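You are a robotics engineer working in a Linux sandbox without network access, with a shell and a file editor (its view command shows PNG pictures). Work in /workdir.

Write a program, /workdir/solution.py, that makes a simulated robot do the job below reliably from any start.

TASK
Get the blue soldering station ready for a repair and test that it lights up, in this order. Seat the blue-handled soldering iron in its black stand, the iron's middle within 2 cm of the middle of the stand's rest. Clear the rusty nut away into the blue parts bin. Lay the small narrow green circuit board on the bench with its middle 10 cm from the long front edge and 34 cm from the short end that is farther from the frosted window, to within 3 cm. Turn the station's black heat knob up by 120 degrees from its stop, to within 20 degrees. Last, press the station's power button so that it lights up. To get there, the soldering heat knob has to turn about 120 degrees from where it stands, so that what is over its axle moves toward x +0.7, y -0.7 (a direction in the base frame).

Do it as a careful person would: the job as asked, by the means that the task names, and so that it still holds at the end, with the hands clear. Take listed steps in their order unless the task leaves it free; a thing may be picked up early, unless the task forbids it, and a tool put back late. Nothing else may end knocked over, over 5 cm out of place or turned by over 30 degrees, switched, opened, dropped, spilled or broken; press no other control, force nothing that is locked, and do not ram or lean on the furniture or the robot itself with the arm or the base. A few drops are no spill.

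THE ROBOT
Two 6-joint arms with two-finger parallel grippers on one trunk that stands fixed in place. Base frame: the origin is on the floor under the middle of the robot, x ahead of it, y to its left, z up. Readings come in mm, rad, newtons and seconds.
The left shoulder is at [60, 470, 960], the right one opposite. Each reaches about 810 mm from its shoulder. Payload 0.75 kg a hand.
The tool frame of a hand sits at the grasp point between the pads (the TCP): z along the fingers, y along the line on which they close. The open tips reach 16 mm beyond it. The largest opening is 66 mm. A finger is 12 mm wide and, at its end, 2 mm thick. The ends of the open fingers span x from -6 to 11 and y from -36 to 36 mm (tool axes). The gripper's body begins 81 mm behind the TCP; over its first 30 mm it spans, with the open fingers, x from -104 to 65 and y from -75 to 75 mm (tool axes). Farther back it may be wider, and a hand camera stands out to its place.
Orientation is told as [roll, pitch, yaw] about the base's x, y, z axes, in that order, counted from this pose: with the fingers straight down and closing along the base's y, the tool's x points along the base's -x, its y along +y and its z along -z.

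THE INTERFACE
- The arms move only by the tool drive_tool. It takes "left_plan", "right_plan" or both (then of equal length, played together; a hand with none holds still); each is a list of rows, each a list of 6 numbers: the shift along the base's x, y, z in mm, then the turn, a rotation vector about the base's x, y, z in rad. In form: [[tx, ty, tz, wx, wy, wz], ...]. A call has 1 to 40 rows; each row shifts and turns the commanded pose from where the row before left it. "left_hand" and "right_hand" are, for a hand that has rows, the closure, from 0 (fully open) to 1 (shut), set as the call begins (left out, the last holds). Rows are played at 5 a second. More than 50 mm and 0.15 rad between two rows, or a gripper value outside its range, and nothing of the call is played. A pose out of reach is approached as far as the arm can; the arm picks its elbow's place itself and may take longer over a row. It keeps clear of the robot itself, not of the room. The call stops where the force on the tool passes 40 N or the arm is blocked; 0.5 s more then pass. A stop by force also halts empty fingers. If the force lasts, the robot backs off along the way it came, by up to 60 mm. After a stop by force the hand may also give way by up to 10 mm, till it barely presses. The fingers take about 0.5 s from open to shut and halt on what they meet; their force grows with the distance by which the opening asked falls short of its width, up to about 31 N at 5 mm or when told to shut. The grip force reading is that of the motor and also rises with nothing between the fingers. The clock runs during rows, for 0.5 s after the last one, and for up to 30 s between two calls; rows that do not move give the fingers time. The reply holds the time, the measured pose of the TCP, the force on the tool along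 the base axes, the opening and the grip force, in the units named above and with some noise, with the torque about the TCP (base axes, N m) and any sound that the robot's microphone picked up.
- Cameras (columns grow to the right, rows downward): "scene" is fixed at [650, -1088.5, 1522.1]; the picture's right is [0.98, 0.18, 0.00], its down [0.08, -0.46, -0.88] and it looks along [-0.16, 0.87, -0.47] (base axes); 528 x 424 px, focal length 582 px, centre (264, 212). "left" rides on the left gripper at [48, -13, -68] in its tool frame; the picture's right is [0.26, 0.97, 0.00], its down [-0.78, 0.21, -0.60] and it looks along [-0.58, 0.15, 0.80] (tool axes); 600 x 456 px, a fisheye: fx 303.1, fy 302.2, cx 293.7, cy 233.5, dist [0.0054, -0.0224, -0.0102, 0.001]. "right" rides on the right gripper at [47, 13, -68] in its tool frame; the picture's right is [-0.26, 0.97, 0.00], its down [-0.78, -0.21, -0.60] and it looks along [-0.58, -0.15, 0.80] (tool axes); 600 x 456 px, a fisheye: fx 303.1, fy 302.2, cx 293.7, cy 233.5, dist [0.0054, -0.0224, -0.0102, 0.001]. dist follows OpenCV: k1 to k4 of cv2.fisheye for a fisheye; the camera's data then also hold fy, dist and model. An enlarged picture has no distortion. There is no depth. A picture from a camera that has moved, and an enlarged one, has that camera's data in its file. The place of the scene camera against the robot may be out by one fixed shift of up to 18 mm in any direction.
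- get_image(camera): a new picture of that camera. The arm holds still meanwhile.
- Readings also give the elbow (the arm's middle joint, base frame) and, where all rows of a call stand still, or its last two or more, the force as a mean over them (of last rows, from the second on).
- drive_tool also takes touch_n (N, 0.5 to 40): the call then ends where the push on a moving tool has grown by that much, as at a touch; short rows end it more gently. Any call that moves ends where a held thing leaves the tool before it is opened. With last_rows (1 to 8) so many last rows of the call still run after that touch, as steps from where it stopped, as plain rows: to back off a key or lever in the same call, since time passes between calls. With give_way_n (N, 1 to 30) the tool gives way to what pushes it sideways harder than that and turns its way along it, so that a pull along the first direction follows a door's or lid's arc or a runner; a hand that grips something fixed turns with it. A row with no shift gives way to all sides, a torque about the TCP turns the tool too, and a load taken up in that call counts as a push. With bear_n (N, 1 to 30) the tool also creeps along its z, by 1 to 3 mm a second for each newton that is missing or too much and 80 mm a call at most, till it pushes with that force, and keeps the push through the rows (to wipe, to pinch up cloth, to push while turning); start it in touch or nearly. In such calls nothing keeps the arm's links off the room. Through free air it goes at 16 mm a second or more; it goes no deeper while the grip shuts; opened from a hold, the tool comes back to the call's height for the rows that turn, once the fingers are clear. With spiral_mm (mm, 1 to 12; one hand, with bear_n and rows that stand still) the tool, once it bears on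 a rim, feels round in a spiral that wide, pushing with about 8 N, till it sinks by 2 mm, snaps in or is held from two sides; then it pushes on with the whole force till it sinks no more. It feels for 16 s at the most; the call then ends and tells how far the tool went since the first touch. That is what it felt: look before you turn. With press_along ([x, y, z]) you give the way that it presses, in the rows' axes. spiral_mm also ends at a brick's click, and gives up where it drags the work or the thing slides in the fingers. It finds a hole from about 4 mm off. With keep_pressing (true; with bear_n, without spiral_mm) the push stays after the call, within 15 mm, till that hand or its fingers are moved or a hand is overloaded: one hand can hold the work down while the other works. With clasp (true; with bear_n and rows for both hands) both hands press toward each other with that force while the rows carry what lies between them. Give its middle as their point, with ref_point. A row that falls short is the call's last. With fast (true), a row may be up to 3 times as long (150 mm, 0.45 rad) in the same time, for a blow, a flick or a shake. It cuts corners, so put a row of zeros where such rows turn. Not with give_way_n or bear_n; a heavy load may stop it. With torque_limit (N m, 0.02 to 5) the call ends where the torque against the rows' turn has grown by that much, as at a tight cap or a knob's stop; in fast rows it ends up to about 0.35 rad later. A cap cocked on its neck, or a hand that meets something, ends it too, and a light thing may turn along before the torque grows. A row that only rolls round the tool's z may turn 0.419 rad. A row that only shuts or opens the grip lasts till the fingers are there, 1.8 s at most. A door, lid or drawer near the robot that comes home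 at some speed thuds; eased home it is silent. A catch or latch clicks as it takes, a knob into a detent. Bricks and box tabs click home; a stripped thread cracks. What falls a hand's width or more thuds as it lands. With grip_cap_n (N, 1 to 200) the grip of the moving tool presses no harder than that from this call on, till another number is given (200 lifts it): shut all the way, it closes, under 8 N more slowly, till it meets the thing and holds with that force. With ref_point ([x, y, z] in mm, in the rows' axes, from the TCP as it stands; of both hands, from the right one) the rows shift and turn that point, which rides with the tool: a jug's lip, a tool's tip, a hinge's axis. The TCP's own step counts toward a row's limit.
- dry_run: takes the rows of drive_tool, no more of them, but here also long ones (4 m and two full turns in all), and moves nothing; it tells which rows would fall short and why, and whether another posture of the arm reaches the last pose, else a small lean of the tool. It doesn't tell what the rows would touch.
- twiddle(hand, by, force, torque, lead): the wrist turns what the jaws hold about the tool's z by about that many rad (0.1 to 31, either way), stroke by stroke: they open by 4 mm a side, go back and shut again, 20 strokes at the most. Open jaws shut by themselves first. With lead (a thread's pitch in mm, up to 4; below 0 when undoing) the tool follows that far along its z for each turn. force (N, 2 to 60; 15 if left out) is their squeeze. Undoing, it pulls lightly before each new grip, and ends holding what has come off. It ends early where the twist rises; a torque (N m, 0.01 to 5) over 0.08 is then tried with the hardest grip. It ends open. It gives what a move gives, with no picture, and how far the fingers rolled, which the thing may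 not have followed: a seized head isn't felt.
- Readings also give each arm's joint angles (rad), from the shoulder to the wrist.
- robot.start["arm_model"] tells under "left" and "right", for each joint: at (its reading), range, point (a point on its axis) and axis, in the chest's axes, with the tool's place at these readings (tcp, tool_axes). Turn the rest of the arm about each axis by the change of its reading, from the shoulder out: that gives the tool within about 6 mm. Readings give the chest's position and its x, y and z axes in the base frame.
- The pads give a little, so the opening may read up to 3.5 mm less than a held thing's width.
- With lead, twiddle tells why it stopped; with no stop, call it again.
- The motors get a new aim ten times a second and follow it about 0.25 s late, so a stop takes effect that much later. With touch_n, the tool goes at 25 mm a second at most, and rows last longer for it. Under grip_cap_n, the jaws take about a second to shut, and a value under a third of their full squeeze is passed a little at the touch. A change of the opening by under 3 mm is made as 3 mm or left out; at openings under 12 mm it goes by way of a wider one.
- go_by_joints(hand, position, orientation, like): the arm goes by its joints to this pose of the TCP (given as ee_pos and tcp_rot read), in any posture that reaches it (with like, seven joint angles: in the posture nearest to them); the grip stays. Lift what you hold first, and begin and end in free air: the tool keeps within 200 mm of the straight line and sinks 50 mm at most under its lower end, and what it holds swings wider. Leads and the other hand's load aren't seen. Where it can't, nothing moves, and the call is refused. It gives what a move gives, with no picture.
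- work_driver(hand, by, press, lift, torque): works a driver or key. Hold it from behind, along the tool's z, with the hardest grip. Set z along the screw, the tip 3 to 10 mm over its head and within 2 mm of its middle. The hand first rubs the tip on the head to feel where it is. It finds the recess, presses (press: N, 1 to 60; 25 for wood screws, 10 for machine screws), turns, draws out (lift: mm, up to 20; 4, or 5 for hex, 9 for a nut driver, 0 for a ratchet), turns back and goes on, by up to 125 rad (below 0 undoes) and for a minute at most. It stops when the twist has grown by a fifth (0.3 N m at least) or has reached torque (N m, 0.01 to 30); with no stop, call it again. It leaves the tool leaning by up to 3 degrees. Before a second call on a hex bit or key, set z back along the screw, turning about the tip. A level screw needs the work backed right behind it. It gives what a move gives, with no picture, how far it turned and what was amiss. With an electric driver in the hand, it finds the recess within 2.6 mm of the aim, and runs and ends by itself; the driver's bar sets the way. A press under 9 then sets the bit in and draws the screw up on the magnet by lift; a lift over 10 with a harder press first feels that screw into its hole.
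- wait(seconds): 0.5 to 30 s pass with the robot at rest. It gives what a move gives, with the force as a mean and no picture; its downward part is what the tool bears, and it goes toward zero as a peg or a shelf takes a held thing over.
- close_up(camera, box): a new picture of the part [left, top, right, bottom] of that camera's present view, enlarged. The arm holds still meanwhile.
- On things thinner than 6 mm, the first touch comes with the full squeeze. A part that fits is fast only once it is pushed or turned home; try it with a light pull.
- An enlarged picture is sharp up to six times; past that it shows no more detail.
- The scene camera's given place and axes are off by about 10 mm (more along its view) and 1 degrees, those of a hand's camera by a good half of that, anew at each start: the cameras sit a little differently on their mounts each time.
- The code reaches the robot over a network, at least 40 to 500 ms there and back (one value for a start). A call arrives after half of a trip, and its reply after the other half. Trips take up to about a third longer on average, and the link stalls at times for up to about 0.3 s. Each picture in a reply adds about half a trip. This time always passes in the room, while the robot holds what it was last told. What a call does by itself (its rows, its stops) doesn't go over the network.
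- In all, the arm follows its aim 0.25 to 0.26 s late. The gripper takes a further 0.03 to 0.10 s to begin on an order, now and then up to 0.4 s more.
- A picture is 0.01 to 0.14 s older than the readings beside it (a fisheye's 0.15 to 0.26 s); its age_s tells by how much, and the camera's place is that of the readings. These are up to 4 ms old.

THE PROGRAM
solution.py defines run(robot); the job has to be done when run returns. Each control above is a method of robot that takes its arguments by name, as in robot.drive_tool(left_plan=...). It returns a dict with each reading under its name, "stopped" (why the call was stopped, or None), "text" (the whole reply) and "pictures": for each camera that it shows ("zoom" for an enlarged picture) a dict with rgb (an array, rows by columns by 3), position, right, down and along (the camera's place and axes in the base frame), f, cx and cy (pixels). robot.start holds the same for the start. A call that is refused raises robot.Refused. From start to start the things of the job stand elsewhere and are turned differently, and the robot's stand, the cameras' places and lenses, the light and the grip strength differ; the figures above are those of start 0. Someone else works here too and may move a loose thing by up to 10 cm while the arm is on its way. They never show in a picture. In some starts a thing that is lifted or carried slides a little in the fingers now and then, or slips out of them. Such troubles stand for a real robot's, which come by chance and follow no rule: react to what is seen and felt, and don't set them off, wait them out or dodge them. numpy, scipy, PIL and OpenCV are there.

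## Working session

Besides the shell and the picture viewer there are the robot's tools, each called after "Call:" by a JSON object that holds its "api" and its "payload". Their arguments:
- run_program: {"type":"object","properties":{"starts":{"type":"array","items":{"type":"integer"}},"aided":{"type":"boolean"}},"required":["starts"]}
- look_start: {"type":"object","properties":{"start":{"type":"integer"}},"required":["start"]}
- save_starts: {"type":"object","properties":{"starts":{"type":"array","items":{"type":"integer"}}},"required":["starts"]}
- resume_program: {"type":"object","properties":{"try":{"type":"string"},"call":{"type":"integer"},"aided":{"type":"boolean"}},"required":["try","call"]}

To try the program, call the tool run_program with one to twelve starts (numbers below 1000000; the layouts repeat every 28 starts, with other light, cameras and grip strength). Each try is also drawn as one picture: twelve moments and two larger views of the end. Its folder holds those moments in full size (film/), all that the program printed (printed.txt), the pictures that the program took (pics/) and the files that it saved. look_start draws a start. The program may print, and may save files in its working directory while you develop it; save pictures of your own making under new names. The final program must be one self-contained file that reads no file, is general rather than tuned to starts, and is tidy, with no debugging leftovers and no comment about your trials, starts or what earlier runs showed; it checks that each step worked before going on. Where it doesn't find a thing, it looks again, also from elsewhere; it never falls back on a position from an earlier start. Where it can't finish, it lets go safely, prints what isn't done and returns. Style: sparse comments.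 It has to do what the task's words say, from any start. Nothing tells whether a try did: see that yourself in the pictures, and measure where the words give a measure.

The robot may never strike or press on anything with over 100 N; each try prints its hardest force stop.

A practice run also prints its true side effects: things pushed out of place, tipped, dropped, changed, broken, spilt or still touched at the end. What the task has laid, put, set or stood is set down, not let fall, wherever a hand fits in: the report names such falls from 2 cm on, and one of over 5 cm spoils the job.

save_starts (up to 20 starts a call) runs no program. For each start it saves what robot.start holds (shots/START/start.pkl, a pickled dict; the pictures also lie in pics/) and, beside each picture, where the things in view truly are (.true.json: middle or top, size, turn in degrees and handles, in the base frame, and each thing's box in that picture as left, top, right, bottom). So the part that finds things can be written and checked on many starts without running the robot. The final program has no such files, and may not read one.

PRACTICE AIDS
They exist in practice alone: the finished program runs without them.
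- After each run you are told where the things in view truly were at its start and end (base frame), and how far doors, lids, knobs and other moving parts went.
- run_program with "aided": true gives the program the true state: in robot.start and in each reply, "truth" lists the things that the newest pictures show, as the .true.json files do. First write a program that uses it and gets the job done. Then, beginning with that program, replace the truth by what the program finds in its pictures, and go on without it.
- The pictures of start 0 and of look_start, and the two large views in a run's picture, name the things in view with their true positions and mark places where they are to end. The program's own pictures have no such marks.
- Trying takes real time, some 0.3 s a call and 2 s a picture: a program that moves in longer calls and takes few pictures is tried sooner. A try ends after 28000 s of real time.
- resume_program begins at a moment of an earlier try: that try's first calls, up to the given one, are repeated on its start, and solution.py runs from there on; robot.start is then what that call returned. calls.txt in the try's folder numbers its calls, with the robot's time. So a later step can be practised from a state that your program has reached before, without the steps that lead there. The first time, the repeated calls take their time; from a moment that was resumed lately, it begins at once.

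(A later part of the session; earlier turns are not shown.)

```bash
cd /workdir; cat src/a_kin.py src/b_view.py
```

```text
"""Ready the soldering station: iron into its stand, nut into the bin, board to its place, heat up, power on."""
import copy
import functools
import itertools

import cv2
import numpy as np
from scipy.optimize import least_squares
from scipy.sparse.csgraph import connected_components
from scipy.spatial import cKDTree
from scipy.spatial.transform import Rotation

TOP = 900.0
UP = np.array([0.0, 0.0, 1.0])


class Trouble(Exception):
    pass


def unit(v):
    return np.asarray(v, float) / np.linalg.norm(v)


def degrees(first, last, step):
    return np.radians(np.arange(first, last + step / 2, step))


def bearing(v):
    return np.arctan2(v[1], v[0])


def turn(axis, angle):
    return Rotation.from_rotvec(unit(axis) * angle).as_matrix()


def rotvec(R):
    return Rotation.from_matrix(R).as_rotvec()


def rx(a):
    c, s = np.cos(a), np.sin(a)
    return np.array([[1, 0, 0], [0, c, -s], [0, s, c]])


def ry(a):
    c, s = np.cos(a), np.sin(a)
    return np.array([[c, 0, s], [0, 1, 0], [-s, 0, c]])


def rz(a):
    c, s = np.cos(a), np.sin(a)
    return np.array([[c, -s, 0], [s, c, 0], [0, 0, 1]])


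# ---------------------------------------------------------------- kinematics

DOWN = np.diag([-1.0, 1.0, -1.0])
SHOULDER = {"left": np.array([60, 470, 960.0]), "right": np.array([60, -470, 960.0])}
UPPER, KINK, FORE, HAND = np.hypot(60, 300), np.arctan2(60, 300), 300.0, 199.8


def hand_rot(heading, tilt=0.0):
    return rz(heading) @ ry(-tilt) @ DOWN


def chain(side, q):
    """Elbow, wrist, TCP and tool axes."""
    elbow = SHOULDER[side] + rz(q[0]) @ ry(q[1] + KINK) @ [0, 0, UPPER]
    fore = rz(q[0]) @ ry(q[1] + q[2] - np.pi / 2)
    wrist = elbow + fore[:, 0] * FORE
    R = fore @ rx(q[3]) @ ry(q[4]) @ rx(q[5]) @ ry(np.pi / 2)
    return elbow, wrist, wrist + R[:, 2] * HAND, R


def fk(side, q):
    return chain(side, q)[2:]


def ik(side, p, R):
    w = p - R[:, 2] * HAND - SHOULDER[side]
    cos = (w @ w - UPPER**2 - FORE**2) / (2 * UPPER * FORE)
    if cos >= 1:
        return None
    bend, q0 = np.arccos(cos), np.arctan2(w[1], w[0])
    q1 = np.arctan2(np.hypot(w[0], w[1]), w[2]) - np.arctan2(FORE * np.sin(bend), UPPER + FORE * cos) - KINK
    M = (rz(q0) @ ry(q1 + bend + KINK - np.pi / 2)).T @ R @ ry(-np.pi / 2)
    return np.array([q0, q1, bend + KINK, np.arctan2(M[1, 0], -M[2, 0]),
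                     np.arccos(np.clip(M[0, 0], -1, 1)), np.arctan2(M[0, 1], M[0, 2])])


def nearest(side, p, R):
    """Joint angles for this pose, drawn in toward the shoulder if the arm is too short."""
    w = p - R[:, 2] * HAND - SHOULDER[side]
    return ik(side, p - w * max(0, 1 - (UPPER + FORE - 3) / np.linalg.norm(w)), R)


def read_pose(side, reply):
    R = Rotation.from_euler("xyz", reply[side + "_tcp_rot"]).as_matrix() @ DOWN
    return np.array(reply[side + "_ee_pos"], float), R


# ---------------------------------------------------------------- cameras

# Cross-sections of a finger in the tool frame: z, x from, x to, y from, y to (y counted from the pad).
FINGER = np.array([[16, -0.4, 9.5, 0, 1.5], [-32, -17, 18.5, 4.2, 23.4], [-52, -27, 27.5, 6, 26], [-70, -27, 27, 7.5, 26]])
FINGERTIP = np.array([[15.1, 14.5, -14], [9.5, 0.2, 16], [-0.4, 0, 16], [-10.6, 2.6, -14]])
MAP_ORIGIN, MAP_SIZE = np.array([120.0, -620.0]), (800, 900)


def blur(image, sigma):
    return cv2.GaussianBlur(np.asarray(image, np.float32), (0, 0), sigma)


def morph(mask, op, size):
    kernel = cv2.getStructuringElement(cv2.MORPH_ELLIPSE, (size, size))
    return cv2.morphologyEx(mask.astype(np.uint8), op, kernel) > 0


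def wire(corners, n=5):
    """Points along all lines between the corners, since a fisheye bends them."""
    return np.concatenate([np.linspace(a, b, n) for a, b in itertools.combinations(np.asarray(corners, float), 2)])


class Camera:
    """A hand's fisheye: its lens, its place on the hand and the colour in which it sees the bench."""

    def __init__(self, picture, tool):
        self.f = np.array([picture["f"], picture["fy"]])
        self.centre = np.array([picture["cx"], picture["cy"]])
        self.angle = np.linspace(0, 1.45, 300)
        self.radius = self.angle * np.polyval([*picture["dist"][::-1], 1], self.angle**2)
        height, width = picture["rgb"].shape[:2]
        grid = np.dstack(np.meshgrid(np.arange(width), np.arange(height)))
        self.disc = np.linalg.norm((grid - self.centre) / self.f, axis=2) < 1.02
        axes = Rotation.from_matrix(np.c_[picture["right"], picture["down"], picture["along"]]).as_matrix()
        self.p, self.R = tool[1].T @ (picture["position"] - tool[0]), tool[1].T @ axes
        self.tint = None

    def pixel(self, X):
        r = np.hypot(X[..., 0], X[..., 1]) + 1e-9
        scale = np.interp(np.arctan2(r, X[..., 2]), self.angle, self.radius, right=4) / r
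        return self.centre + self.f * X[..., :2] * scale[..., None]

    def ray(self, pixel):
        xy = (pixel - self.centre) / self.f
        r = np.linalg.norm(xy, axis=-1, keepdims=True) + 1e-9
        angle = np.interp(r, self.radius, self.angle)
        return np.concatenate([np.sin(angle) * xy / r, np.cos(angle)], -1)

    def calibrate(self, images, gap):
        """Fit the mount to the open fingers, the only thing that is dark in all the images."""
        light = np.max([blur(image.max(2), 0.7) for image in images], 0)
        level = (np.percentile(light[100:330, 100:500], 10) + np.median(light[100:200, 200:400])) / 2
        dark = np.zeros(light.shape, np.uint8)
        dark[40:330, 60:540] = morph(light < level, cv2.MORPH_OPEN, 3)[40:330, 60:540]
        contours = sorted(cv2.findContours(dark, cv2.RETR_EXTERNAL, cv2.CHAIN_APPROX_NONE)[0], key=cv2.contourArea)[-2:]
        tips = []
        for contour, s in zip(sorted((c[:, 0] for c in contours), key=lambda c: c[:, 0].mean()), (-1, 1)):
            apex = contour[np.argmax(contour @ [-s, -0.9])]
            model = (FINGERTIP + [0, gap / 2, 0]) * [1, s, 1]
            model = np.array([np.interp(np.linspace(0, 3, 10), range(4), axis) for axis in model.T]).T
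            tips.append((contour[np.linalg.norm(contour - apex, axis=1) < 62], model))

        def mount(x):
            return self.p + x[:3], Rotation.from_rotvec(x[3:] / 100).as_matrix() @ self.R

        def misfit(x):
            p, R = mount(x)
            out = []
            for seen, model in tips:
                line = self.pixel((model - p) @ R)
                step, off = np.diff(line, axis=0), seen[:, None] - line[:-1]
                off = off - np.clip((off * step).sum(-1) / (step**2).sum(-1), 0, 1)[..., None] * step
                signed = np.linalg.norm(off, axis=-1) * np.sign(off[..., 0] * step[:, 1] - off[..., 1] * step[:, 0])
                out.append(signed[np.arange(len(seen)), np.abs(signed).argmin(1)])
            return np.concatenate(out + [x[:3] * 0.6, x[3:] * 3])

        fit = least_squares(misfit, least_squares(misfit, np.zeros(6)).x, loss="soft_l1")
        if len(tips) < 2 or np.median(np.abs(fit.fun)) > 1:
            return False
        self.p, self.R = mount(fit.x)
        return True

    def learn_tint(self, images):
        rgb = np.concatenate([blur(image, 1.5)[self.disc][::7] for image in images]) + 2
        rgb = rgb[rgb[:, 1] > 0.6 * np.percentile(rgb[:, 1], 90)]
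        chroma = np.log(rgb[:, [0, 2]] / rgb[:, [1]])
        warmth = chroma[:, 0] - chroma[:, 1]
        self.tint = np.median(chroma[warmth > np.percentile(warmth, 75)], 0)
        for _ in range(5):
            self.tint = np.median(chroma[np.linalg.norm(chroma - self.tint, axis=1) < 0.08], 0)

    def fingers(self, gap):
        mask = np.zeros(self.disc.shape, np.uint8)
        for s, k in itertools.product((-1, 1), range(len(FINGER) - 1)):
            corners = [(x, s * (gap / 2 + y), c[0]) for c in FINGER[k:k + 2] for x in c[1:3] for y in c[3:5]]
            outline = cv2.convexHull(self.pixel((wire(corners) - self.p) @ self.R).astype(np.int32))
            cv2.fillConvexPoly(mask, outline, 1)
        return morph(mask, cv2.MORPH_DILATE, 9)


def offset_doubt(side, q, angle, shift):
    """Covariance of joint offsets that turn the hand by about that angle, yet shift the TCP only that far."""
    J = np.array([(fk(side, q + e)[0] - fk(side, q)[0]) / 1e-5 for e in np.eye(6) * 1e-5]).T
    return np.linalg.inv(np.eye(6) / angle**2 + J.T @ J / shift**2)


class View:
    """A picture with its colours told relative to the bench's wood, and the pose it was taken from."""

    def __init__(self, side, camera, image, q, gap, offset):
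        self.side, self.camera, self.image, self.q, self.gap = side, camera, image, q, gap
        rgb = blur(image, 0.8) + 2
        self.red, self.blue = np.moveaxis(np.log(rgb[..., [0, 2]] / rgb[..., [1]]) - camera.tint, 2, 0).astype(np.float32)
        woody = (np.abs(blur(self.red, 1.5)) < 0.09) & (np.abs(blur(self.blue, 1.5)) < 0.11) & camera.disc
        fingers = camera.fingers(gap)
        sample = rgb[..., 1][woody & ~fingers]
        self.light = np.log(rgb[..., 1] / (np.median(sample) if len(sample) > 2000 else 150))
        self.wood = woody & (self.light > -0.6)
        self.seen = camera.disc & ~(fingers & ~morph(self.wood, cv2.MORPH_OPEN, 5))
        self.colours = colours(self)
        self.place(offset)

    def pose(self, offset):
        p, R = fk(self.side, self.q + offset)
        return p + R @ self.camera.p, R @ self.camera.R

    def place(self, offset):
        self.offset = offset
        self.p, self.R = self.pose(offset)

    def pixel(self, X):
        return self.camera.pixel((X - self.p) @ self.R)

    def sample(self, image, X):
        """Values of the image where the points X appear; zero outside the picture."""
        px = np.rint(self.pixel(X)).astype(int)
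        x, y = px[..., 0], px[..., 1]
        inside = (x >= 0) & (y >= 0) & (x < image.shape[1]) & (y < image.shape[0])
        return image[y * inside, x * inside] * inside

    def grain(self):
        """The wood's grain seen from above at 1 mm a pixel, and how well each pixel is seen."""
        axes = [MAP_ORIGIN[i] + np.arange(1.5, MAP_SIZE[i], 4) for i in (0, 1)]
        X = np.dstack(np.meshgrid(*axes, [TOP]))
        px = cv2.resize(self.pixel(X).astype(np.float32), MAP_SIZE)
        footprint = ((X - self.p) ** 2).sum(-1) / (self.p[2] - TOP) / self.camera.f[0]
        footprint = cv2.resize(footprint.astype(np.float32), MAP_SIZE)
        thin = self.light < cv2.morphologyEx(self.light, cv2.MORPH_CLOSE, np.ones((7, 7))) - 0.35
        clean = morph(self.wood & self.seen & ~thin, cv2.MORPH_ERODE, 7).astype(np.uint8)
        mask = (cv2.remap(clean, px, None, cv2.INTER_NEAREST) * (footprint < 3)).astype(np.float32)
        flat = cv2.remap(self.light, px, None, cv2.INTER_LINEAR) * mask
        fine, coarse = (blur(flat, s) / (blur(mask, s) + 1e-4) for s in (1, 4))
        return np.clip((fine - coarse) * mask, -0.05, 0.05), mask / np.maximum(footprint, 0.7) ** 2


def match_grain(first, second, reach, half=20):
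    """Patches of the first grain found again in the second: places in both, and the weight of the match."""
    shared = cv2.blur(((first[1] > 0) & (second[1] > 0)).astype(np.float32), (2 * half + 1,) * 2)
    m, found = half + reach + 1, []
    for y, x in np.argwhere(shared[m:-m:half, m:-m:half] > 0.55) * half + m:
        score = cv2.matchTemplate(second[0][y - m:y + m + 1, x - m:x + m + 1],
                                  first[0][y - half:y + half + 1, x - half:x + half + 1], cv2.TM_CCOEFF_NORMED)
        _, best, _, (i, j) = cv2.minMaxLoc(score[1:-1, 1:-1])
        n = score[j:j + 3, i:i + 3].astype(float)
        twist = (n[2, 2] + n[0, 0] - n[0, 2] - n[2, 0]) / 4
        sharp = -np.array([[n[1, 2] + n[1, 0] - 2 * best, twist], [twist, n[2, 1] + n[0, 1] - 2 * best]])
        if best > 0.4 and n.max() <= best and np.linalg.det(sharp) > 1e-5:
            shift = np.clip(np.linalg.solve(sharp, [n[1, 2] - n[1, 0], n[2, 1] - n[0, 1]]) / 2, -1, 1) + [i - reach, j - reach]
            weight = np.linalg.cholesky(sharp * 6 / (1.05 - best)).T
            found.append([*(MAP_ORIGIN + [x, y]), *(MAP_ORIGIN + [x, y] + shift), *weight.ravel()])
    found = np.reshape(found, (-1, 8))
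    return found[:, :2], found[:, 2:4], found[:, 4:].reshape(-1, 2, 2)


def align(views, cov, reaches, bench=None):
    """Find the joint offsets at which the views' grain agrees, with each other or with the bench's map.

    Returns their covariance and the share of patches that agree."""
    prior = np.concatenate([view.offset for view in views])
    x, info = prior.copy(), np.linalg.inv(cov)

    def rays(view, xy):
        return (np.c_[xy, np.full(len(xy), TOP)] - view.p) @ view.R

    def land(pose, ray):
        ray = ray @ pose[1].T
        return pose[0][:2] + ray[:, :2] * (TOP - pose[0][2]) / ray[:, 2:]

    def misfit(x):
        poses = [view.pose(offset) for view, offset in zip(views, x.reshape(-1, 6))]
        out = []
        for a, b, ray_a, ray_b, weight in links:
            gap = land(poses[a], ray_a) - (land(poses[b], ray_b) if b is not None else ray_b)
            scale = np.mean([(views[k].p[2] - TOP) / (poses[k][0][2] - TOP) for k in (a, b) if k is not None])
            out.append(np.einsum("nij,nj->ni", weight, gap) * scale)
        return np.concatenate(out)

    for reach in reaches:
        grains, links = [view.grain() for view in views], []
        for a, view in enumerate(views):
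            for b in [None] if bench else range(a):
                here, there, weight = match_grain(grains[a], bench or grains[b], reach)
                links.append((a, b, rays(view, here), there if bench else rays(views[b], there), weight))
        if sum(len(link[2]) for link in links) < 8:
            return cov, 0.0
        for spread in np.geomspace(reach / 2, max(reach / 12, 0.8), 8):
            r = misfit(x)
            J = np.array([(misfit(x + e) - r).ravel() / 1e-5 for e in np.eye(len(x)) * 1e-5]).T
            trust = np.repeat(1 / (1 + (r**2).sum(1) / spread**2) ** 2, 2) / spread**2
            H = J.T @ (J * trust[:, None]) + info
            x = x - np.linalg.solve(H, J.T @ (trust * r.ravel()) + info @ (x - prior))
        for view, offset in zip(views, x.reshape(-1, 6)):
            view.place(offset)
    return np.linalg.inv(H), np.mean(np.linalg.norm(misfit(x), axis=1) < 1.2)


def merge_grain(views):
    grains = [view.grain() for view in views]
    weight = sum(w for _, w in grains)
    return sum(g * w for g, w in grains) / (weight + 1e-6), weight
```

```bash
cd /workdir; cat src/c_things.py
```

```text
# ---------------------------------------------------------------- finding things

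def colours(view):
    red, blue, light = view.red, view.blue, view.light
    bluish = (blue - red > np.where(light < -1, 0.75, 0.52)) & (blue > 0.22) & (light > -2)
    grey = (np.abs(red + 0.1) < 0.2) & (np.abs(blue - 0.18) < 0.27) & ~view.wood & ~bluish
    brown = (red > 0.08) & (blue < 0.2) & (light < -0.55) & (light > -2)
    ground = cv2.morphologyEx(light, cv2.MORPH_OPEN, np.ones((9, 9)))
    return {"glint": grey & (light > ground + 0.4) & (ground < -0.8), "wood": view.wood, "green": (red < -0.3) & (blue < 0.12), "brown": brown,
            "steel": bluish & (blue < 0.26 - 0.7 * red), "navy": bluish & (blue >= 0.26 - 0.7 * red),
            "dark": (grey & (light < -0.6) | (light <= -2)) & ~brown, "pale": grey & (light >= -0.6)}


def box(x, y, z):
    return np.array(list(itertools.product(x, y, z)), float)


def rod(sections, n=12):
    """A round body along x, from (x, radius) pairs."""
    angles = np.arange(n) * 2 * np.pi / n
    return np.array([(x, r * np.cos(a), r * np.sin(a)) for x, r in sections for a in angles])


def mirrored(corners):
    return [np.array(corners, float) * [1, s, 1] for s in (-1, 1)]


class Shape:
    """Convex parts, each with a score for every colour that may show where it appears."""

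    def __init__(self, height, footprint, turns, solids, *layers, sides=1, detail=160):
        self.height, self.footprint, self.turns, self.sides, self.detail = height, np.array(footprint, float), turns, sides, detail
        self.solids = np.array(solids, float)
        self.scores = [scores for scores, _ in layers]
        self.parts = [(k + 1, part) for k, (_, parts) in enumerate(layers) for part in parts]
        self.corners = np.concatenate([part for _, part in self.parts])
        self.middle = np.array([self.footprint[:2].mean(), 0, 0])
        self.radius = np.linalg.norm(self.corners - self.middle, axis=1).max()
        self.bounds = self.corners.min(0), self.corners.max(0)


FOREIGN = {"wood": -1, "pale": -1, "green": -1, "brown": -1, "steel": -1, "navy": -1}
V_PLATES = [[(x + t, y, z) for t in (-2, 2) for y, z in ((0, -22), (22, -22), (22, 17), (0, -4))] for x in (-29, 26)]

IRON = Shape(11, (-101, 15, 10), 2, [[(-101, -11, -11), (15, 11, 11)], [(15, -4, -4), (103, 4, 4)]],
             ({**FOREIGN, "steel": 1, "navy": 0, "pale": -0.3},
              [rod([(-101, 5), (-89, 10), (5, 10)]), rod([(5, 10), (11, 11.5), (15, 11.5)])]),
             ({"dark": 1.5, "wood": -1, "steel": -1}, [rod([(-114, 2.5), (-103, 2.5)], 6)]))
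STAND = Shape(31, (-46, 104, 35), 2,
              [[(-46, -35, -31), (104, 35, -21)], [(-31, -22, -21), (-27, 22, 18)], [(24, -22, -21), (28, 22, 18)]],
              ({**FOREIGN, "dark": 1, "glint": -2, "steel": 0, "brown": 0}, [box((-46, 104), (-35, 35), (-31, -21))]),
              ({**FOREIGN, "dark": 1, "glint": 8, "wood": -2.5, "pale": -0.3, "steel": 0, "brown": 0}, [half for plate in V_PLATES for half in mirrored(plate)]))
NUT = Shape(6, (-11, 11, 11), 1, [[(-11, -11, -6), (11, 11, 6)]],
            ({**FOREIGN, "brown": 1, "dark": 0.2}, [rod([(-6, 12), (6, 12)], 6)[:, [1, 2, 0]]]), sides=6)
BOARD = Shape(3.5, (-42, 42, 10), 1, [[(-42.5, -10, -3.5), (42.5, 10, 3.5)]],
              ({**FOREIGN, "green": 1, "pale": 0.3}, [box((-42.5, 42.5), (-10, 10), (1.5, 3.5))]), sides=2)
BIN = Shape(62, (-117, 117, 75), 2,
            [[(-117, -75, -62), (117, 75, -59)], [(-117, -75, -62), (117, -68, 63)], [(-117, 68, -62), (117, 75, 63)],
             [(-117, -75, -62), (-110, 75, 63)], [(110, -75, -62), (117, 75, 63)]],
            ({**FOREIGN, "navy": 1, "steel": 0.2, "pale": -0.15, "dark": 0.2},
             [box((-113, 113), (-71, 71), (-62, 0)), box((-116, -112), (-75, 75), (0, 63)),
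              *mirrored([(x, y, z) for y in (70, 75) for x, z in ((-113, 0), (113, 0), (116, 63), (-116, 63))])]))
DISPLAY = (-10.3, 44.7), (29, 49.6)
CONTROLS = [rod([(-15.5, 10.5), (0, 10.5)], 24) + [0, -26, 0], rod([(-3, 8.3), (0, 8.3)], 24) + [0, 34, 0], box((0, 0), *DISPLAY)]
STATION = Shape(26, (0, 150, 65), 4, [[(0, -65, -26), (150, 65, 69)], [(-15, -37, -11), (0, -15, 11)]],
                ({**FOREIGN, "steel": 1, "navy": 0, "pale": -0.3}, [box((0, 150), (-65, 65), (-26, 69))]),
                ({**FOREIGN, "pale": 1, "dark": -0.3, "steel": -0.3}, [box((0, 0), (-63, 63), (-24, 67))]),
                ({"dark": 2, "pale": -2, "wood": -2}, CONTROLS))
PANEL = Shape(26, (0, 0, 65), 1, STATION.solids, ({"dark": 1, "brown": 1, "glint": 1, "pale": -1, "wood": -1}, CONTROLS), detail=480)


class Thing:
    def __init__(self, shape, p, R, score=0.0, quality=0.0, seen=0.0):
        self.shape, self.p, self.R = shape, np.asarray(p, float), R
        self.score, self.quality, self.seen = score, quality, seen

    def world(self, X):
        return self.p + np.asarray(X) @ self.R.T

    def held_by(self, p, R):
        return Thing(self.shape, p + R @ self.p, R @ self.R)


def evidence(view, scores):
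    return (sum(view.colours[name] * np.float32(score) for name, score in scores.items()) * view.seen).astype(np.float32)


class Cutout:
    """A view's evidence for a shape, redrawn without distortion around the place where it is expected."""

    def __init__(self, view, shape, centre):
        distance, size = np.linalg.norm(centre - view.p), shape.detail
        z = (centre - view.p) / distance
        x = unit(np.cross(view.R[:, 1], z))
        reach = np.tan(min(np.arcsin(min((1.1 * shape.radius + 15) / distance, 1)), 1.1))
        self.p, self.R, self.f, self.size = view.p, np.c_[x, np.cross(z, x), z], size / 2 / reach, size
        self.weight = (distance / self.f) ** 2 * 200 / max(distance, 120)
        grid = (np.arange(size) - size / 2) / self.f
        px = view.pixel(view.p + np.dstack(np.meshgrid(grid, grid, [1.0])) @ self.R.T).astype(np.float32)
        layers = [evidence(view, scores) for scores in shape.scores] + [view.seen.astype(np.float32)]
        *self.layers, self.seen = [cv2.remap(layer, px, None, cv2.INTER_LINEAR) for layer in layers]

    def draw(self, shape, p, R):
        label = np.zeros((self.size, self.size), np.uint8)
        for layer, part in shape.parts:
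            X = (part @ R.T + p - self.p) @ self.R
            px = X[:, :2] / np.maximum(X[:, 2:], 10) * self.f + self.size / 2
            cv2.fillConvexPoly(label, cv2.convexHull((px * 16).astype(np.int32)), layer, shift=4)
        return label

    def score(self, shape, p, R):
        label = self.draw(shape, p, R)
        return self.weight * sum(layer[label == k + 1].sum() for k, layer in enumerate(self.layers))


def fit(guess, views, moves=None, first_step=8.0):
    """Shift and turn a thing till its outline fits the views. Each move is a shift and a turn, for about 1 mm."""
    shape = guess.shape
    if moves is None:
        spin = 1.5 / shape.radius * UP
        moves = [[*guess.R[:, 0], 0, 0, 0], [*guess.R[:, 1], 0, 0, 0], [*np.cross(guess.R @ shape.middle, spin), *spin]]
    moves = np.array(moves, float)
    cutouts = [Cutout(view, shape, guess.world(shape.middle)) for view in views]
    cutouts = [c for c in cutouts if c.seen[c.draw(shape, guess.p, guess.R) > 0].any()]

    def pose(x):
        return guess.p + x @ moves[:, :3], Rotation.from_rotvec(x @ moves[:, 3:]).as_matrix() @ guess.R

    def score(x):
        return sum(c.score(shape, *pose(x)) for c in cutouts)

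    x, step = np.zeros(len(moves)), first_step
    best, ways = score(x), [np.array(w) for w in itertools.product((-1, 0, 1), repeat=len(moves)) if 0 < np.abs(w).sum() < 3]
    for _ in range(40):
        before = best
        for way in ways:
            value = score(x + step * way)
            if value > best:
                best, x = value, x + step * way
        step /= 1 if best > before else 2
        if step < 0.4:
            break
    if first_step > 2 and np.abs(x).max() > 6:
        # Scores can be compared only where the cutouts are centred on the things.
        return fit(Thing(shape, *pose(x)), views, moves, 2.0)
    shown = [(c, c.seen[c.draw(shape, *pose(x)) > 0]) for c in cutouts]
    area = sum(c.weight * seen.sum() for c, seen in shown)
    return Thing(shape, *pose(x), best, best / (area + 1e-6), max([seen.mean() for _, seen in shown if seen.size], default=0))


def fit_seated(stand, views):
    """Fits of the iron with its handle in one of the stand's Vs, either way round, nose down or tail down."""
    fits = []
    for flip, (ahead, dip) in itertools.product((0, np.pi), ((40, 0.1), (22, -0.3))):
        lying = stand.R @ rz(flip)
        R = lying @ ry(dip)
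        lever = ahead * R[:, 0]
        moves = [[*R[:, 0], 0, 0, 0]] + [[*np.cross(axis, lever) / 50, *axis / 50] for axis in (R[:, 1], UP)]
        fits.append(fit(Thing(IRON, stand.p + lying @ [-28, 0, 9] + lever, R), views, moves, 4.0))
    return fits


def streak(view, iron):
    """How clearly a straight bright line shows where the iron's shaft would be."""
    side = unit(np.cross(iron.R[:, 0], view.p - iron.p))
    X = iron.p + np.arange(22, 76)[:, None, None] * iron.R[:, 0] + np.linspace(-10, 10, 41)[:, None] * side
    rows = cv2.remap(view.light, view.pixel(X).astype(np.float32), None, cv2.INTER_LINEAR)
    rows = rows[view.sample(view.seen, X[:, 10:31]).all(1)]
    if len(rows) < 15:
        return 0.02
    across = np.median(rows, 0)
    return max(across[k] - max(across[k - 8:k].min(), across[k + 1:k + 9].min()) for k in range(12, 29))


def headed(fits, views, old):
    """The best of these fits of the iron, or its reverse if the shaft shows at the other end."""
    best = max(fits, key=lambda iron: iron.score)
    reverse = [iron for iron in fits if iron.R[:, 0] @ best.R[:, 0] < 0 and iron.score > 0.85 * best.score]
    reverse = reverse or [fit(Thing(IRON, best.world(2 * IRON.middle), best.R @ rz(np.pi)), views, first_step=4.0)]
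    habit = 0.05 * old.R[:, 0] if old else np.zeros(3)
    return max(best, max(reverse, key=lambda iron: iron.score),
               key=lambda iron: max(streak(view, iron) for view in views) + 2 * iron.quality + habit @ iron.R[:, 0])


def plan_grid(cell, height):
    axes = [MAP_ORIGIN[i] + np.arange(0, MAP_SIZE[i], cell) for i in (0, 1)]
    return np.dstack(np.meshgrid(*axes, [height]))


def search(shape, views, allowed, height, tries=3):
    """The best fit among the places where the plan view at that height resembles the shape's footprint."""
    cell = 2 if shape.radius < 100 else 4
    X = plan_grid(cell, TOP + height)
    votes = sum(view.sample(evidence(view, shape.scores[0]), X) for view in views)
    plan = (votes / (0.3 + sum(view.sample(view.seen, X) * 1.0 for view in views))).astype(np.float32)
    back, front, side = shape.footprint
    length = (front - back) / 2
    span = np.arange(-(n := int(np.hypot(length, side) + 14) // cell), n + 1) * cell
    yaws, maps = np.arange(0, np.pi, np.pi / 24 if length > 2 * 11 else np.pi), []
    for yaw in yaws:
        local = np.abs(np.dstack(np.meshgrid(span, span)) @ rz(yaw)[:2, :2]) - [length, side]
        inner, ring = local.max(2) <= 0, (local.max(2) > 3) & (local.max(2) < 13)
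        maps.append(cv2.filter2D(plan + 1, -1, inner / inner.sum() - 0.8 * ring / ring.sum()))
    strength, found = np.max(maps, 0) * allowed(X), []
    for _ in range(tries):
        at = np.unravel_index(strength.argmax(), strength.shape)
        if strength[at] < 0.3:
            break
        yaw = yaws[np.argmax([m[at] for m in maps])]
        turned = [rz(yaw + 2 * np.pi * k / shape.turns) for k in range(shape.turns)] + [rz(yaw + np.pi / 6)] * (len(yaws) == 1)
        fits = [fit(Thing(shape, [*(X[at] - R @ shape.middle)[:2], TOP + shape.height], R), views) for R in turned]
        best = max(fits, key=lambda thing: thing.score)
        best.strength = strength[at]
        found.append((best.quality + strength[at], best))
        if found[-1][0] > 1.9:
            break
        strength[np.linalg.norm(X - X[at], axis=2) < length + 10] = 0
    return max(found, key=lambda pair: pair[0], default=(0, None))[1]


def find_bench(views, station):
    """The corner nearest to the robot, and axes along the long front edge, into the depth and up."""
    X = plan_grid(2, TOP)
    wood = np.sum([view.sample(morph(view.wood & view.seen, cv2.MORPH_OPEN, 5), X) for view in views], 0)
    floor = np.sum([view.sample(morph(view.colours["pale"] & view.seen, cv2.MORPH_OPEN, 5), X) for view in views], 0)
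    # The bench's side and its shelf are of wood too, but where they show, some other view sees the floor.
    rim = X[morph((wood > 0) & (floor == 0), cv2.MORPH_OPEN, 9) & morph(floor > 0, cv2.MORPH_DILATE, 7)]
    core = X[morph(wood - 2 * floor >= 3, cv2.MORPH_OPEN, 21)]

    def edge(normal):
        count, bins = np.histogram(rim @ normal, np.percentile(core @ normal, 3) + np.arange(-200, 30, 1.0))
        count = np.convolve(count, np.ones(7), "same")
        return count.max(), bins[count.argmax()] - 1

    if len(core):
        R = max((rz(np.radians(a) - np.pi / 2) @ station.R for a in np.arange(-15, 15, 0.25)),
                key=lambda R: edge(R[:, 0])[0] + edge(R[:, 1])[0])
        (end, u), (front, v) = edge(R[:, 0]), edge(R[:, 1])
        if end > 40 and front > 100:
            return R @ [u, v, TOP], R
    return None


def hidden_by(thing, eye, X):
    """Whether the thing's bounding box lies between the eye and the points X."""
    start, way = (eye - thing.p) @ thing.R, (X - eye) @ thing.R + 1e-9
    ends = np.stack([(bound - start) / way for bound in thing.shape.bounds])
    near, far = ends.min(0).max(-1), ends.max(0).min(-1)
    return (near < far) & (near < 1)


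def distance_to(thing, X, solids=None):
    """Signed distance from the thing's solid boxes, or from the given ones."""
    local = (X - thing.p) @ thing.R
    out = []
    for low, high in thing.shape.solids if solids is None else solids:
        beyond = np.maximum(low - local, local - high)
        out.append(np.linalg.norm(np.maximum(beyond, 0), axis=-1) + np.minimum(beyond.max(-1), 0))
    return np.min(out, 0)


def outline(view, things):
    mask = np.zeros(view.seen.shape, np.uint8)
    for thing in things:
        for _, part in thing.shape.parts:
            px = view.pixel(thing.world(wire(part)))
            if np.abs(px).max() < 1200:
                cv2.fillConvexPoly(mask, cv2.convexHull(px.astype(np.int32)), 1)
    return mask > 0


def without(view, things):
    """The view with these things blanked out."""
    view = copy.copy(view)
    view.seen = view.seen & ~(morph(outline(view, things), cv2.MORPH_DILATE, 13) & ~view.wood)
    return view


def trace_lead(views, corner, axes, things):
    """Points that look like a thin dark line from several places, and like nothing else from any."""
    grid = np.stack(np.meshgrid(np.arange(-40, 420, 4.0), np.arange(-100, 420, 4.0), np.arange(2, 165, 4.0)), -1)
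    X = (corner + grid.reshape(-1, 3) @ axes.T).astype(np.float32)
    masks = []
    for view in views:
        dark = view.colours["dark"] & view.seen
        closed = cv2.morphologyEx(np.where(view.seen, view.light, -3).astype(np.float32), cv2.MORPH_CLOSE, np.ones((19, 19)))
        thin = dark & (view.light < closed - 0.45) & ~outline(view, [t for t in things if t.shape in (STAND, NUT, STATION)])
        clear = view.seen & ~morph(dark, cv2.MORPH_DILATE, 7)
        X = X[~view.sample(clear & view.wood, X)]
        masks.append((morph(thin, cv2.MORPH_DILATE, 5), clear))
    votes, sight = np.zeros(len(X)), np.zeros(X.shape)
    for view, (thin, clear) in zip(views, masks):
        shown = ~np.any([hidden_by(thing, view.p, X) for thing in things], 0)
        hit = view.sample(thin, X)
        votes += hit - 100.0 * (view.sample(clear, X) & shown)
        sight += hit[:, None] * (X - view.p) / np.linalg.norm(X - view.p, axis=1, keepdims=True)
    keep = (votes >= 2) & (np.linalg.norm(sight, axis=1) < 0.985 * votes)
    X = X[keep & (np.min([distance_to(thing, X) for thing in things], 0) > 5)]
    if not len(X):
        return X
    _, label = connected_components(cKDTree(X).sparse_distance_matrix(cKDTree(X), 11), directed=False)
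    long = [k for k in np.unique(label) if np.linalg.norm(np.ptp(X[label == k], axis=0)) > 45]
    return X[np.isin(label, long)]
```

```bash
cd /workdir; cat src/d_arm.py src/e_cell.py
```

```text
# ---------------------------------------------------------------- arms

LOWER, UPPER_LIMIT = np.array([-2.5, -1.5, 0.33, -2.6, 0.25, -2.9]), np.array([2.5, 1.19, 2.7, 2.6, 2.16, 2.9])
OPEN = 66.0


def eased(n):
    t = np.arange(1, n + 1) / n
    return 0.4 * t + 0.6 * t * t * (3 - 2 * t)


def span(first, second):
    """Distance and angle between two poses."""
    return np.linalg.norm(first[0] - second[0]), np.linalg.norm(rotvec(first[1] @ second[1].T))


class Arm:
    """Moves to true poses: it allows for the joints' offsets, found by the camera, and for their friction."""

    def __init__(self, robot, side):
        self.robot, self.side = robot, side
        self.camera = Camera(robot.start["pictures"][side], read_pose(side, robot.start))
        self.clicks = 0
        self.note(robot.start)
        self.aim, self.adrift, self.closure = self.read, True, 0.0
        self.offset, self.doubt, self.checked_at = np.zeros(6), offset_doubt(side, self.read, 0.06, 8), self.read
        self.load = None

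    def note(self, reply):
        self.read = ik(self.side, *read_pose(self.side, reply))
        self.gap, self.squeeze = reply[self.side + "_finger_gap"], reply[self.side + "_finger_force"]
        self.clicks += str(reply.get("heard")).count("click")

    @property
    def q(self):
        return self.read + self.offset

    @property
    def pose(self):
        return fk(self.side, self.q)

    def solve(self, p, R):
        q = ik(self.side, np.asarray(p, float), R)
        return q if q is not None and (q - self.offset > LOWER).all() and (q - self.offset < UPPER_LIMIT).all() else None

    def slack(self, q):
        """By how much each joint stays above its command when it last moved up, and when it last moved down."""
        lever = sum(np.hypot(*(p - SHOULDER[self.side])[:2]) for p in chain(self.side, q)[:3]) / 300
        return np.array([[-2.6, 3.5 * lever - 9.4, 2, -2, -2, -3], [2.6, 8.6 * lever + 10.6, 14, 2, 4, 3]]) / 1000

    def drive(self, aims, **options):
        """Command these joint angles in turn. Returns why the arm stopped short, or None."""
        poses = [fk(self.side, self.aim)]
        for start, end in zip([self.aim, *aims], aims):
            shift, angle = span(fk(self.side, start), fk(self.side, end))
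            poses += [fk(self.side, q) for q in np.linspace(start, end, 2 + int(max(shift / 45, angle / 0.13)))[1:]]
        poses += [poses[-1]] * 2
        rows = [[*map(float, b[0] - a[0]), *map(float, rotvec(b[1] @ a[1].T))] for a, b in zip(poses, poses[1:])]
        for k in range(0, len(rows), 40):
            reply = self.robot.drive_tool(**{self.side + "_plan": rows[k:k + 40], self.side + "_hand": self.closure}, **options)
            self.note(reply)
            if reply["stopped"] or "out of reach" in reply["text"]:
                self.aim, self.adrift = self.read - 0.7 * self.slack(self.read).mean(0), True
                return reply["stopped"] or "out of reach"
        self.aim = aims[-1]
        return None

    def follow(self, path, within=np.inf, tries=4, **options):
        """Go through these true joint angles, and correct till the TCP is within that many mm of the last."""
        path, stops, bias = np.array(path), 0, np.zeros(6)
        while tries:
            q, lag, aims = self.read, self.read - self.aim, []
            for target in path - self.offset:
                limits = self.slack(target) + bias
                lag, q = np.clip(lag - 8 * (target - q), *limits), target
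                aims.append(target - lag)
            stopped = self.drive(aims, **options)
            if stopped:
                # Friction alone can read as too much force, so such a stop earns a few more tries.
                stops += 1
                if stops > 4 or "passed its limit" not in stopped:
                    return stopped
                path, within = path[np.linalg.norm(path - self.q, axis=1).argmin():], min(within, 4)
                continue
            pinned, error = np.isclose(lag, limits).any(0), span(self.pose, fk(self.side, path[-1]))[0]
            if self.adrift:
                # After a stop the command is not known; the way the arm comes to rest tells it.
                self.aim, self.adrift = self.aim + pinned * (self.read - q), error > 3 or not pinned[1]
            else:
                bias = bias + 0.7 * pinned * (self.read - q)
            if error < within:
                break
            path, tries = path[-1:], tries - 1
        return None

    def glide(self, start, end, step=25):
        shift, angle = span(fk(self.side, start), fk(self.side, end))
        n = 1 + int(1.3 * max(shift / step, angle / 0.1, np.abs(end - start).max() / 0.13))
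        return list(start + eased(n)[:, None] * (end - start))

    def line(self, start, end, step=8):
        """Joint angles along the straight way between two poses, or None if some are out of reach."""
        shift, angle = span(start, end)
        swing = rotvec(end[1] @ start[1].T)
        path = [self.solve(start[0] + t * (end[0] - start[0]), Rotation.from_rotvec(t * swing).as_matrix() @ start[1])
                for t in eased(1 + int(max(shift / step, angle / 0.06)))]
        return None if any(q is None for q in path) else path

    def jump(self, p, R):
        angles = Rotation.from_matrix(R @ DOWN).as_euler("xyz")
        self.robot.go_by_joints(hand=self.side, position=[*map(float, p)], orientation=[*map(float, angles)])
        self.note(self.robot.wait(seconds=0.5))
        self.aim, self.adrift = ik(self.side, np.asarray(p, float), R), False

    def set_gap(self, gap):
        self.closure = float(np.clip(1 - gap / OPEN, 0, 1))
        self.drive([self.aim] * 3)

    def snap(self):
        return self.robot.get_image(camera=self.side)["pictures"][self.side]["rgb"], self.read, self.gap

    def calibrate(self, shots):
        images = [shot[0] for shot in shots]
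        self.camera.learn_tint(images)
        return self.camera.calibrate(images, np.mean([shot[2] for shot in shots]))

    def view(self, shot):
        return View(self.side, self.camera, *shot, self.offset)


def padded(low, high, radius):
    """Balls that fill a box: centres and radii."""
    axes = []
    for a, b in zip(low, high):
        inset = min(radius, (b - a) / 2)
        axes.append(np.linspace(a + inset, b - inset, 1 + int(np.ceil((b - a - 2 * inset) / (1.3 * radius + 2)))))
    return np.array([(*centre, radius) for centre in itertools.product(*axes)])


@functools.lru_cache(maxsize=None)
def hand_balls(side, gap):
    y = 13 if side == "right" else -13
    balls = [padded((-23, -75, -96), (31, 75, -70), 11), [(54, y, -78, 13), (38, y, -85, 12)],
             padded((-112, -24, -135), (-64, 24, -93), 14), padded((-64, -24, -135), (22, 24, -98), 17),
             [(0, 0, z, 32) for z in (-150, -175, -200)]]
    for z in (15, 12, 8, 3, -3, -10, -18, -27, -37, -48, -60):
        x0, x1, y0, y1 = (np.interp(-z, -FINGER[:, 0], column) for column in FINGER.T[1:])
        slab = padded((x0, y0 + gap / 2, z), (x1, y1 + gap / 2, z), min((y1 - y0) / 2, 7))
        balls += [slab, slab * [1, -1, 1, 1]]
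    return np.concatenate(balls)


# ---------------------------------------------------------------- the workplace

NAMES = {IRON: "iron", STAND: "stand", NUT: "nut", BOARD: "circuit board", BIN: "bin", STATION: "station"}
# The height at which a thing is sought in the plan view, and the least quality of a fit that counts.
SOUGHT = {IRON: (11, 0.4), STAND: (8, 0.6), NUT: (6, 0.35), BOARD: (7, 0.5), BIN: (50, 0.55), STATION: (95, 0.5)}
# Places to look from, in rounds: how far before the station, to its left and over the bench, and the hand's turn.
SURVEY = [[(235, -60, 195, 0), (130, 30, 180, 0), (240, 150, 190, 0), (170, 235, 180, 0.25)],
          [(290, 220, 220, -0.4), (280, 40, 220, 0.4)], [(200, -120, 200, 0.5), (200, 80, 170, -0.5)]]
# Bench places from which every part of the lead shows at least three times: along, deep, the hand's turn in degrees, height.
SCAN = [(200, 0, 70, 200), (20, 0, 90, 200), (80, 100, 110, 200), (200, 150, 130, 250), (200, 200, 50, 200), (20, 200, 50, 200)]
MISLEADING = {IRON: (STATION, BIN), STAND: (IRON,)}


class Way:
    """A pose of the hand, the opening for it, and the offset from which it is approached in a straight line."""

    def __init__(self, cost, p, R, gap, back, swing=(0, 0, 0)):
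        self.cost, self.p, self.R, self.gap, self.back, self.swing = cost, p, R, gap, back, np.array(swing, float)

    def at(self, share):
        return self.p + share * self.back, Rotation.from_rotvec(share * self.swing).as_matrix() @ self.R

    def follow(self, old, new):
        """Keep the pose relative to a thing that turns out to stand elsewhere."""
        alike = [new.R @ rz(2 * np.pi * k / new.shape.sides) @ old.R.T for k in range(new.shape.sides)]
        swing = max(alike, key=np.trace)
        self.p, self.R = new.p + swing @ (self.p - old.p), swing @ self.R

    def allow_for(self, old, new):
        """Keep the load's pose although it turns out to lie differently in the hand."""
        goal = old.held_by(self.p, self.R)
        self.R = goal.R @ new.R.T
        self.p = goal.p - self.R @ new.p


def strain(q):
    return 15 * max(0, 0.85 - q[2]) + 20 * max(0, q[4] - 2.05) + 10 * max(0, 0.5 - q[4])


class Workplace:
    """What is known of the bench, and how the arms get about on it."""

    def __init__(self, robot):
        self.robot = robot
        self.left, self.right = Arm(robot, "left"), Arm(robot, "right")
        self.things, self.views, self.lead = {}, [], None
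        self.corner = self.axes = self.grain = None

    def spot(self, along, deep, high=0.0):
        return self.corner + self.axes @ [along, deep, high]

    def heading(self, degrees):
        """A direction counted from the bench's front edge."""
        return bearing(self.axes[:, 0]) + np.radians(degrees)

    def vantage(self, arm, point, heading, height=180):
        """The most upright hand that looks at this point of the bench from that height."""
        point = np.array([*point[:2], TOP])
        outward = unit((point - SHOULDER[arm.side]) * [1, 1, 0])
        for bend, swing, tilt in itertools.product((0.75, 0.45), (0, 0.4, -0.4), degrees(0, 48, 3)):
            R = turn(np.cross(outward, UP), tilt) @ hand_rot(heading + swing)
            q = arm.solve(point - R @ [-20, 0, height / np.cos(tilt)], R)
            if q is not None and q[2] > bend and q[4] < 2.1 and (arm.load is None or abs(q[5] - arm.q[5]) < 2):
                return q
        raise Trouble("a place to look from is out of reach")

    def sight_station(self, arm):
        """Look round from high up till the station shows."""
        shots = []
        for x, y, heading in ((350, -200, 45), (350, -200, 10), (350, -200, 80), (420, -280, 45), (330, -100, 25)):
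            arm.jump(np.array([x, y, 1170.0]), hand_rot(np.radians(heading)))
            shots.append(arm.snap())
            arm.camera.learn_tint([shot[0] for shot in shots])
            station = search(STATION, [arm.view(shots[-1])], lambda X: True, SOUGHT[STATION][0])
            if station and station.quality > SOUGHT[STATION][1]:
                return station, shots[-1]
        raise Trouble("the station is not in sight")

    def survey(self):
        """Map the bench's grain and find its edges, with more pictures if the first ones do not do."""
        arm = self.right
        station, *shots = self.sight_station(arm)
        facing = bearing(station.R[:, 0])
        for places in SURVEY:
            for out, aside, high, swing in places:
                arm.follow(arm.glide(arm.q, self.vantage(arm, station.world([-out, aside, 0]), facing + swing, high)))
                shots.append(arm.snap())
            if not arm.calibrate(shots):
                continue
            self.views, n = [arm.view(shot) for shot in shots], len(shots)
            shared = np.kron(np.ones((n, n)), offset_doubt(arm.side, arm.read, 0.05, 3))
            if align(self.views, shared + np.eye(6 * n) * 0.004**2, (25, 8, 4))[1] < 0.4:
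                continue
            station = fit(station, self.views)
            if bench := find_bench(self.views, station):
                break
        else:
            raise Trouble("the bench cannot be made out")
        arm.offset, arm.doubt, arm.checked_at = self.views[-1].offset, np.eye(6) * 0.003**2, arm.read
        self.grain, self.things[STATION], (self.corner, self.axes) = merge_grain(self.views), station, bench
        for shape in (BIN, STAND, IRON, NUT, BOARD):
            self.find(shape, self.views)
        self.trace()

    def locate(self, arm, view):
        moved = np.linalg.norm(view.q - arm.checked_at)
        doubt = arm.doubt + offset_doubt(arm.side, view.q, 0.003 + 0.012 * moved, 0.7 + 2.5 * moved)
        known = np.trace(arm.doubt) < 0.04**2
        for reaches in [(10, 4)] * int(known) + [(45, 12, 4)]:
            view.place(arm.offset)
            new_doubt, agreed = align([view], doubt, reaches, self.grain)
            if agreed > 0.4:
                arm.offset, arm.doubt, arm.checked_at = view.offset, new_doubt, view.q
                return True
        view.place(arm.offset)
        return False

    def look(self, arm):
        view = arm.view(arm.snap())
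        self.locate(arm, view)
        if arm.load is not None:
            self.check_load(arm, view)
            view = without(view, [arm.load.held_by(*arm.pose)])
        self.views.append(view)
        return view

    def check_load(self, arm, view):
        """See how far the load has slid or swung between the pads; one picture does not tell how deep it lies."""
        (p, R), shape = arm.pose, arm.load.shape
        guess = arm.load.held_by(p, R)
        moves = [[*R[:, 0], 0, 0, 0], [*np.cross(R[:, 1], guess.p - p) / 50, *R[:, 1] / 50]]
        thing, still = (fit(guess, [self.apart(view, shape)], moves[:1 if shape is NUT else 2], step) for step in (4.0, 0.0))
        if thing.quality > SOUGHT[shape][1] and thing.seen > 0.3 and thing.score > 1.04 * still.score:
            arm.load = Thing(shape, (thing.p - p) @ R, R.T @ thing.R, quality=thing.quality)

    def apart(self, view, shape):
        """The view without the things that could pass for this one, or that lie on it."""
        return without(view, [self.things[other] for other in MISLEADING.get(shape, ()) if other in self.things])

    def find(self, shape, views, reach=160):
        """Update a thing that stands on the bench, within reach of its last place, from these views; whether it was seen."""
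        height, least = SOUGHT[shape]
        old, deepest = self.things.get(shape), 520 if shape is BIN else 380
        views = [self.apart(view, shape) for view in views]
        others = [self.things[other] for other in (STATION, BIN) if other in self.things and other is not shape]

        def allowed(X):
            at = (X - self.corner) @ self.axes
            inside = (at[..., 0] > -10) & (at[..., 0] < 600) & (at[..., 1] > -10) & (at[..., 1] < deepest)
            near = np.any([np.linalg.norm(X - view.p, axis=-1) < 360 + 2 * shape.radius for view in views], 0)
            if old:
                near &= np.linalg.norm((X - old.p)[..., :2], axis=-1) < reach
            return inside & near & ~np.any([np.all([hidden_by(t, view.p, X) for view in views], 0) for t in others], 0)

        if shape is IRON and old and STAND in self.things and np.linalg.norm(old.p - self.things[STAND].p) < 90:
            thing = headed(fit_seated(self.things[STAND], views), views, old)
            if thing.quality > 0.6 and thing.seen > 0.3:
                self.things[IRON] = thing
                return True
        if old:
            old = Thing(shape, [*old.p[:2], TOP + shape.height], rz(bearing(old.R[:, 0])))
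        thing = fit(old, views) if old else None
        found = [thing] if old and thing.seen > (0.12 if np.linalg.norm(thing.p - old.p) < 8 else 0.5) else []
        if not found or thing.quality < least + 0.15 or np.linalg.norm(thing.p - old.p) > 8:
            thing = search(shape, views, allowed, height)
            found += [thing] if thing and thing.seen > 0.5 and allowed(thing.p) else []
        found = [thing for thing in found if thing.quality > least]
        if found:
            self.things[shape] = headed(found, views, old) if shape is IRON else max(found, key=lambda thing: thing.score)
        return bool(found)

    def hunt(self, arm, shape):
        """Look for a thing from more and more places."""
        views, facing = [], bearing(-arm.pose[1][:, 0]) if arm.load else self.heading(90 if arm is self.right else 0)
        places = [self.things[shape].p + rz(facing) @ [0, s * (40 + 0.65 * shape.radius), 0] for s in (-1, 1) if shape in self.things]
        places += [self.spot(*place) for place in ((100, 60), (100, 190), (300, 50), (280, 190), (450, 120))[:5 if arm is self.right else 2]]
        for place, swing in zip(places, itertools.cycle((0.2, -0.2))):
            self.travel(arm, self.vantage(arm, place, facing + swing))
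            views.append(self.look(arm))
            if self.find(shape, views[-2:], 160 if len(views) < 3 else np.inf):
                return
        raise Trouble(f"the {NAMES[shape]} is not in sight")

    def scan(self):
        """Look over the bench afresh."""
        arm, self.views = self.right, []
        arm.set_gap(OPEN)
        for along, deep, swing, high in SCAN:
            self.travel(arm, self.vantage(arm, self.spot(along, deep), self.heading(swing), high))
            self.look(arm)
        for shape in (BIN, STAND, IRON, NUT, BOARD):
            self.find(shape, self.views)
        self.trace()

    def trace(self):
        points = trace_lead(self.views[-7:], self.corner, self.axes, list(self.things.values()))
        self.lead = cKDTree(points) if len(points) else None

    def balls(self, arm, path, gap):
        balls = hand_balls(arm.side, round(gap))
        if arm.load is not None:
            held = np.concatenate([padded(low, high, min(high - low) / 2) for low, high in arm.load.shape.solids])
            balls = np.concatenate([balls, np.c_[arm.load.world(held[:, :3]), held[:, 3]]])
        links = [chain(arm.side, q) for q in path]
        X = np.array([np.concatenate([p + balls[:, :3] @ R.T, np.linspace(wrist, elbow, 7)]) for elbow, wrist, p, R in links])
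        return X, np.r_[balls[:, 3], [35] * 7], len(hand_balls(arm.side, round(gap)))

    def clearance(self, arm, path, gap, skip=(), rests_on=(), floor=None):
        """For each pose, the least distance to solid things, and that to the lead."""
        X, radius, own = self.balls(arm, path, gap)
        height = X[..., 2] - radius - TOP
        bulky = radius > 7.5
        bulky[own:-7] = False
        solid = height[:, bulky].min(1)
        far_end = np.maximum(490 - (X - self.corner) @ self.axes[:, 0] - radius, height - 50)
        solid = np.minimum(solid, far_end[:, bulky].min(1))
        for shape, thing in self.things.items():
            if shape not in skip and (arm.load is None or shape is not arm.load.shape):
                distance = distance_to(thing, X, shape.solids[int(shape is floor):]) - radius
                solid = np.minimum(solid, (distance[:, :own] if shape in rests_on else distance).min(1))
        lead = np.full(len(X), 30.0)
        if self.lead is not None:
            lead = np.minimum(lead, (self.lead.query(X[:, :own], distance_upper_bound=65)[0] - radius[:own]).min(1))
        return solid, lead

    def crowding(self, arm, path, gap, **contacts):
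        solid, lead = (distance.min() for distance in self.clearance(arm, path, gap, **contacts))
        return max(0, 14 - solid) ** 2 / 10 + 40 * (solid < 0) + min(15, max(0, 9 - lead))

    def best_way(self, arm, ways, **contacts):
        """The cheapest of the ways, counting in the arm's strain and what the hand would come near."""
        ranked, best = [], None
        for way in ways:
            q = arm.solve(way.p, way.R)
            if q is not None:
                way.cost += strain(q)
                ranked.append((way, q))
        for way, q in sorted(ranked, key=lambda pair: pair[0].cost):
            if best and way.cost >= best.cost:
                break
            path = [arm.solve(*way.at(share)) for share in np.linspace(0, 1, 2 + int(np.linalg.norm(way.back) / 13))]
            if any(q is None for q in path) or best and way.cost + self.crowding(arm, [q], way.gap, **contacts) >= best.cost:
                continue
            way.cost += max(self.crowding(arm, path, way.gap, **contacts), self.crowding(arm, [q], min(way.gap, 20), **contacts))
            best = way if not best or way.cost < best.cost else best
        return best

    def travel(self, arm, goal, within=np.inf):
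        """Go to these joint angles, swinging up from the shoulder no higher than the way requires."""

        def raised(q, level):
            for _ in range(3):
                X, radius, _ = self.balls(arm, [q], arm.gap)
                lack = TOP + level - (X[0, :, 2] - radius).min()
                q = q - [0, max(lack, 0) / np.hypot(*(X[0, 0] - SHOULDER[arm.side])[:2]), 0, 0, 0, 0]
            return q

        for _ in range(3):
            start, routes = arm.q, []
            for level in (12, 35, 60, 85, 110, 140, 170, 200):
                middle = [raised(q, level) for q in [start] + arm.glide(start, goal)]
                path = arm.glide(start, middle[0], 15) + middle + arm.glide(middle[-1], goal, 15)
                solid, lead = self.clearance(arm, path, arm.gap)
                lack = max(0, min(16, solid[0] - 1, solid[-1] - 1) - solid.min()) * 3
                lack += max(0, min(12, lead[0] - 1, lead[-1] - 1) - lead.min())
                routes.append((lack + level / 100, path))
                if lack == 0:
                    break
            stopped = arm.follow(min(routes, key=lambda route: route[0])[1], within)
            if not stopped or self.lost(arm):
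                return
        raise Trouble(f"the {arm.side} arm is held up: {stopped}")

    def approach(self, arm, way):
        self.travel(arm, nearest(arm.side, *way.at(1)), within=5)

    def lost(self, arm):
        return arm.load is not None and (arm.gap < 6 and arm.load.shape is not STAND or arm.squeeze < 5)

    def straight(self, arm, *poses, step=8, **options):
        path, start = [], arm.pose
        for pose in poses:
            path += arm.line(start, pose, step) or arm.glide(path[-1] if path else arm.q, nearest(arm.side, *pose), step)
            start = pose
        return arm.follow(path, **options)
```

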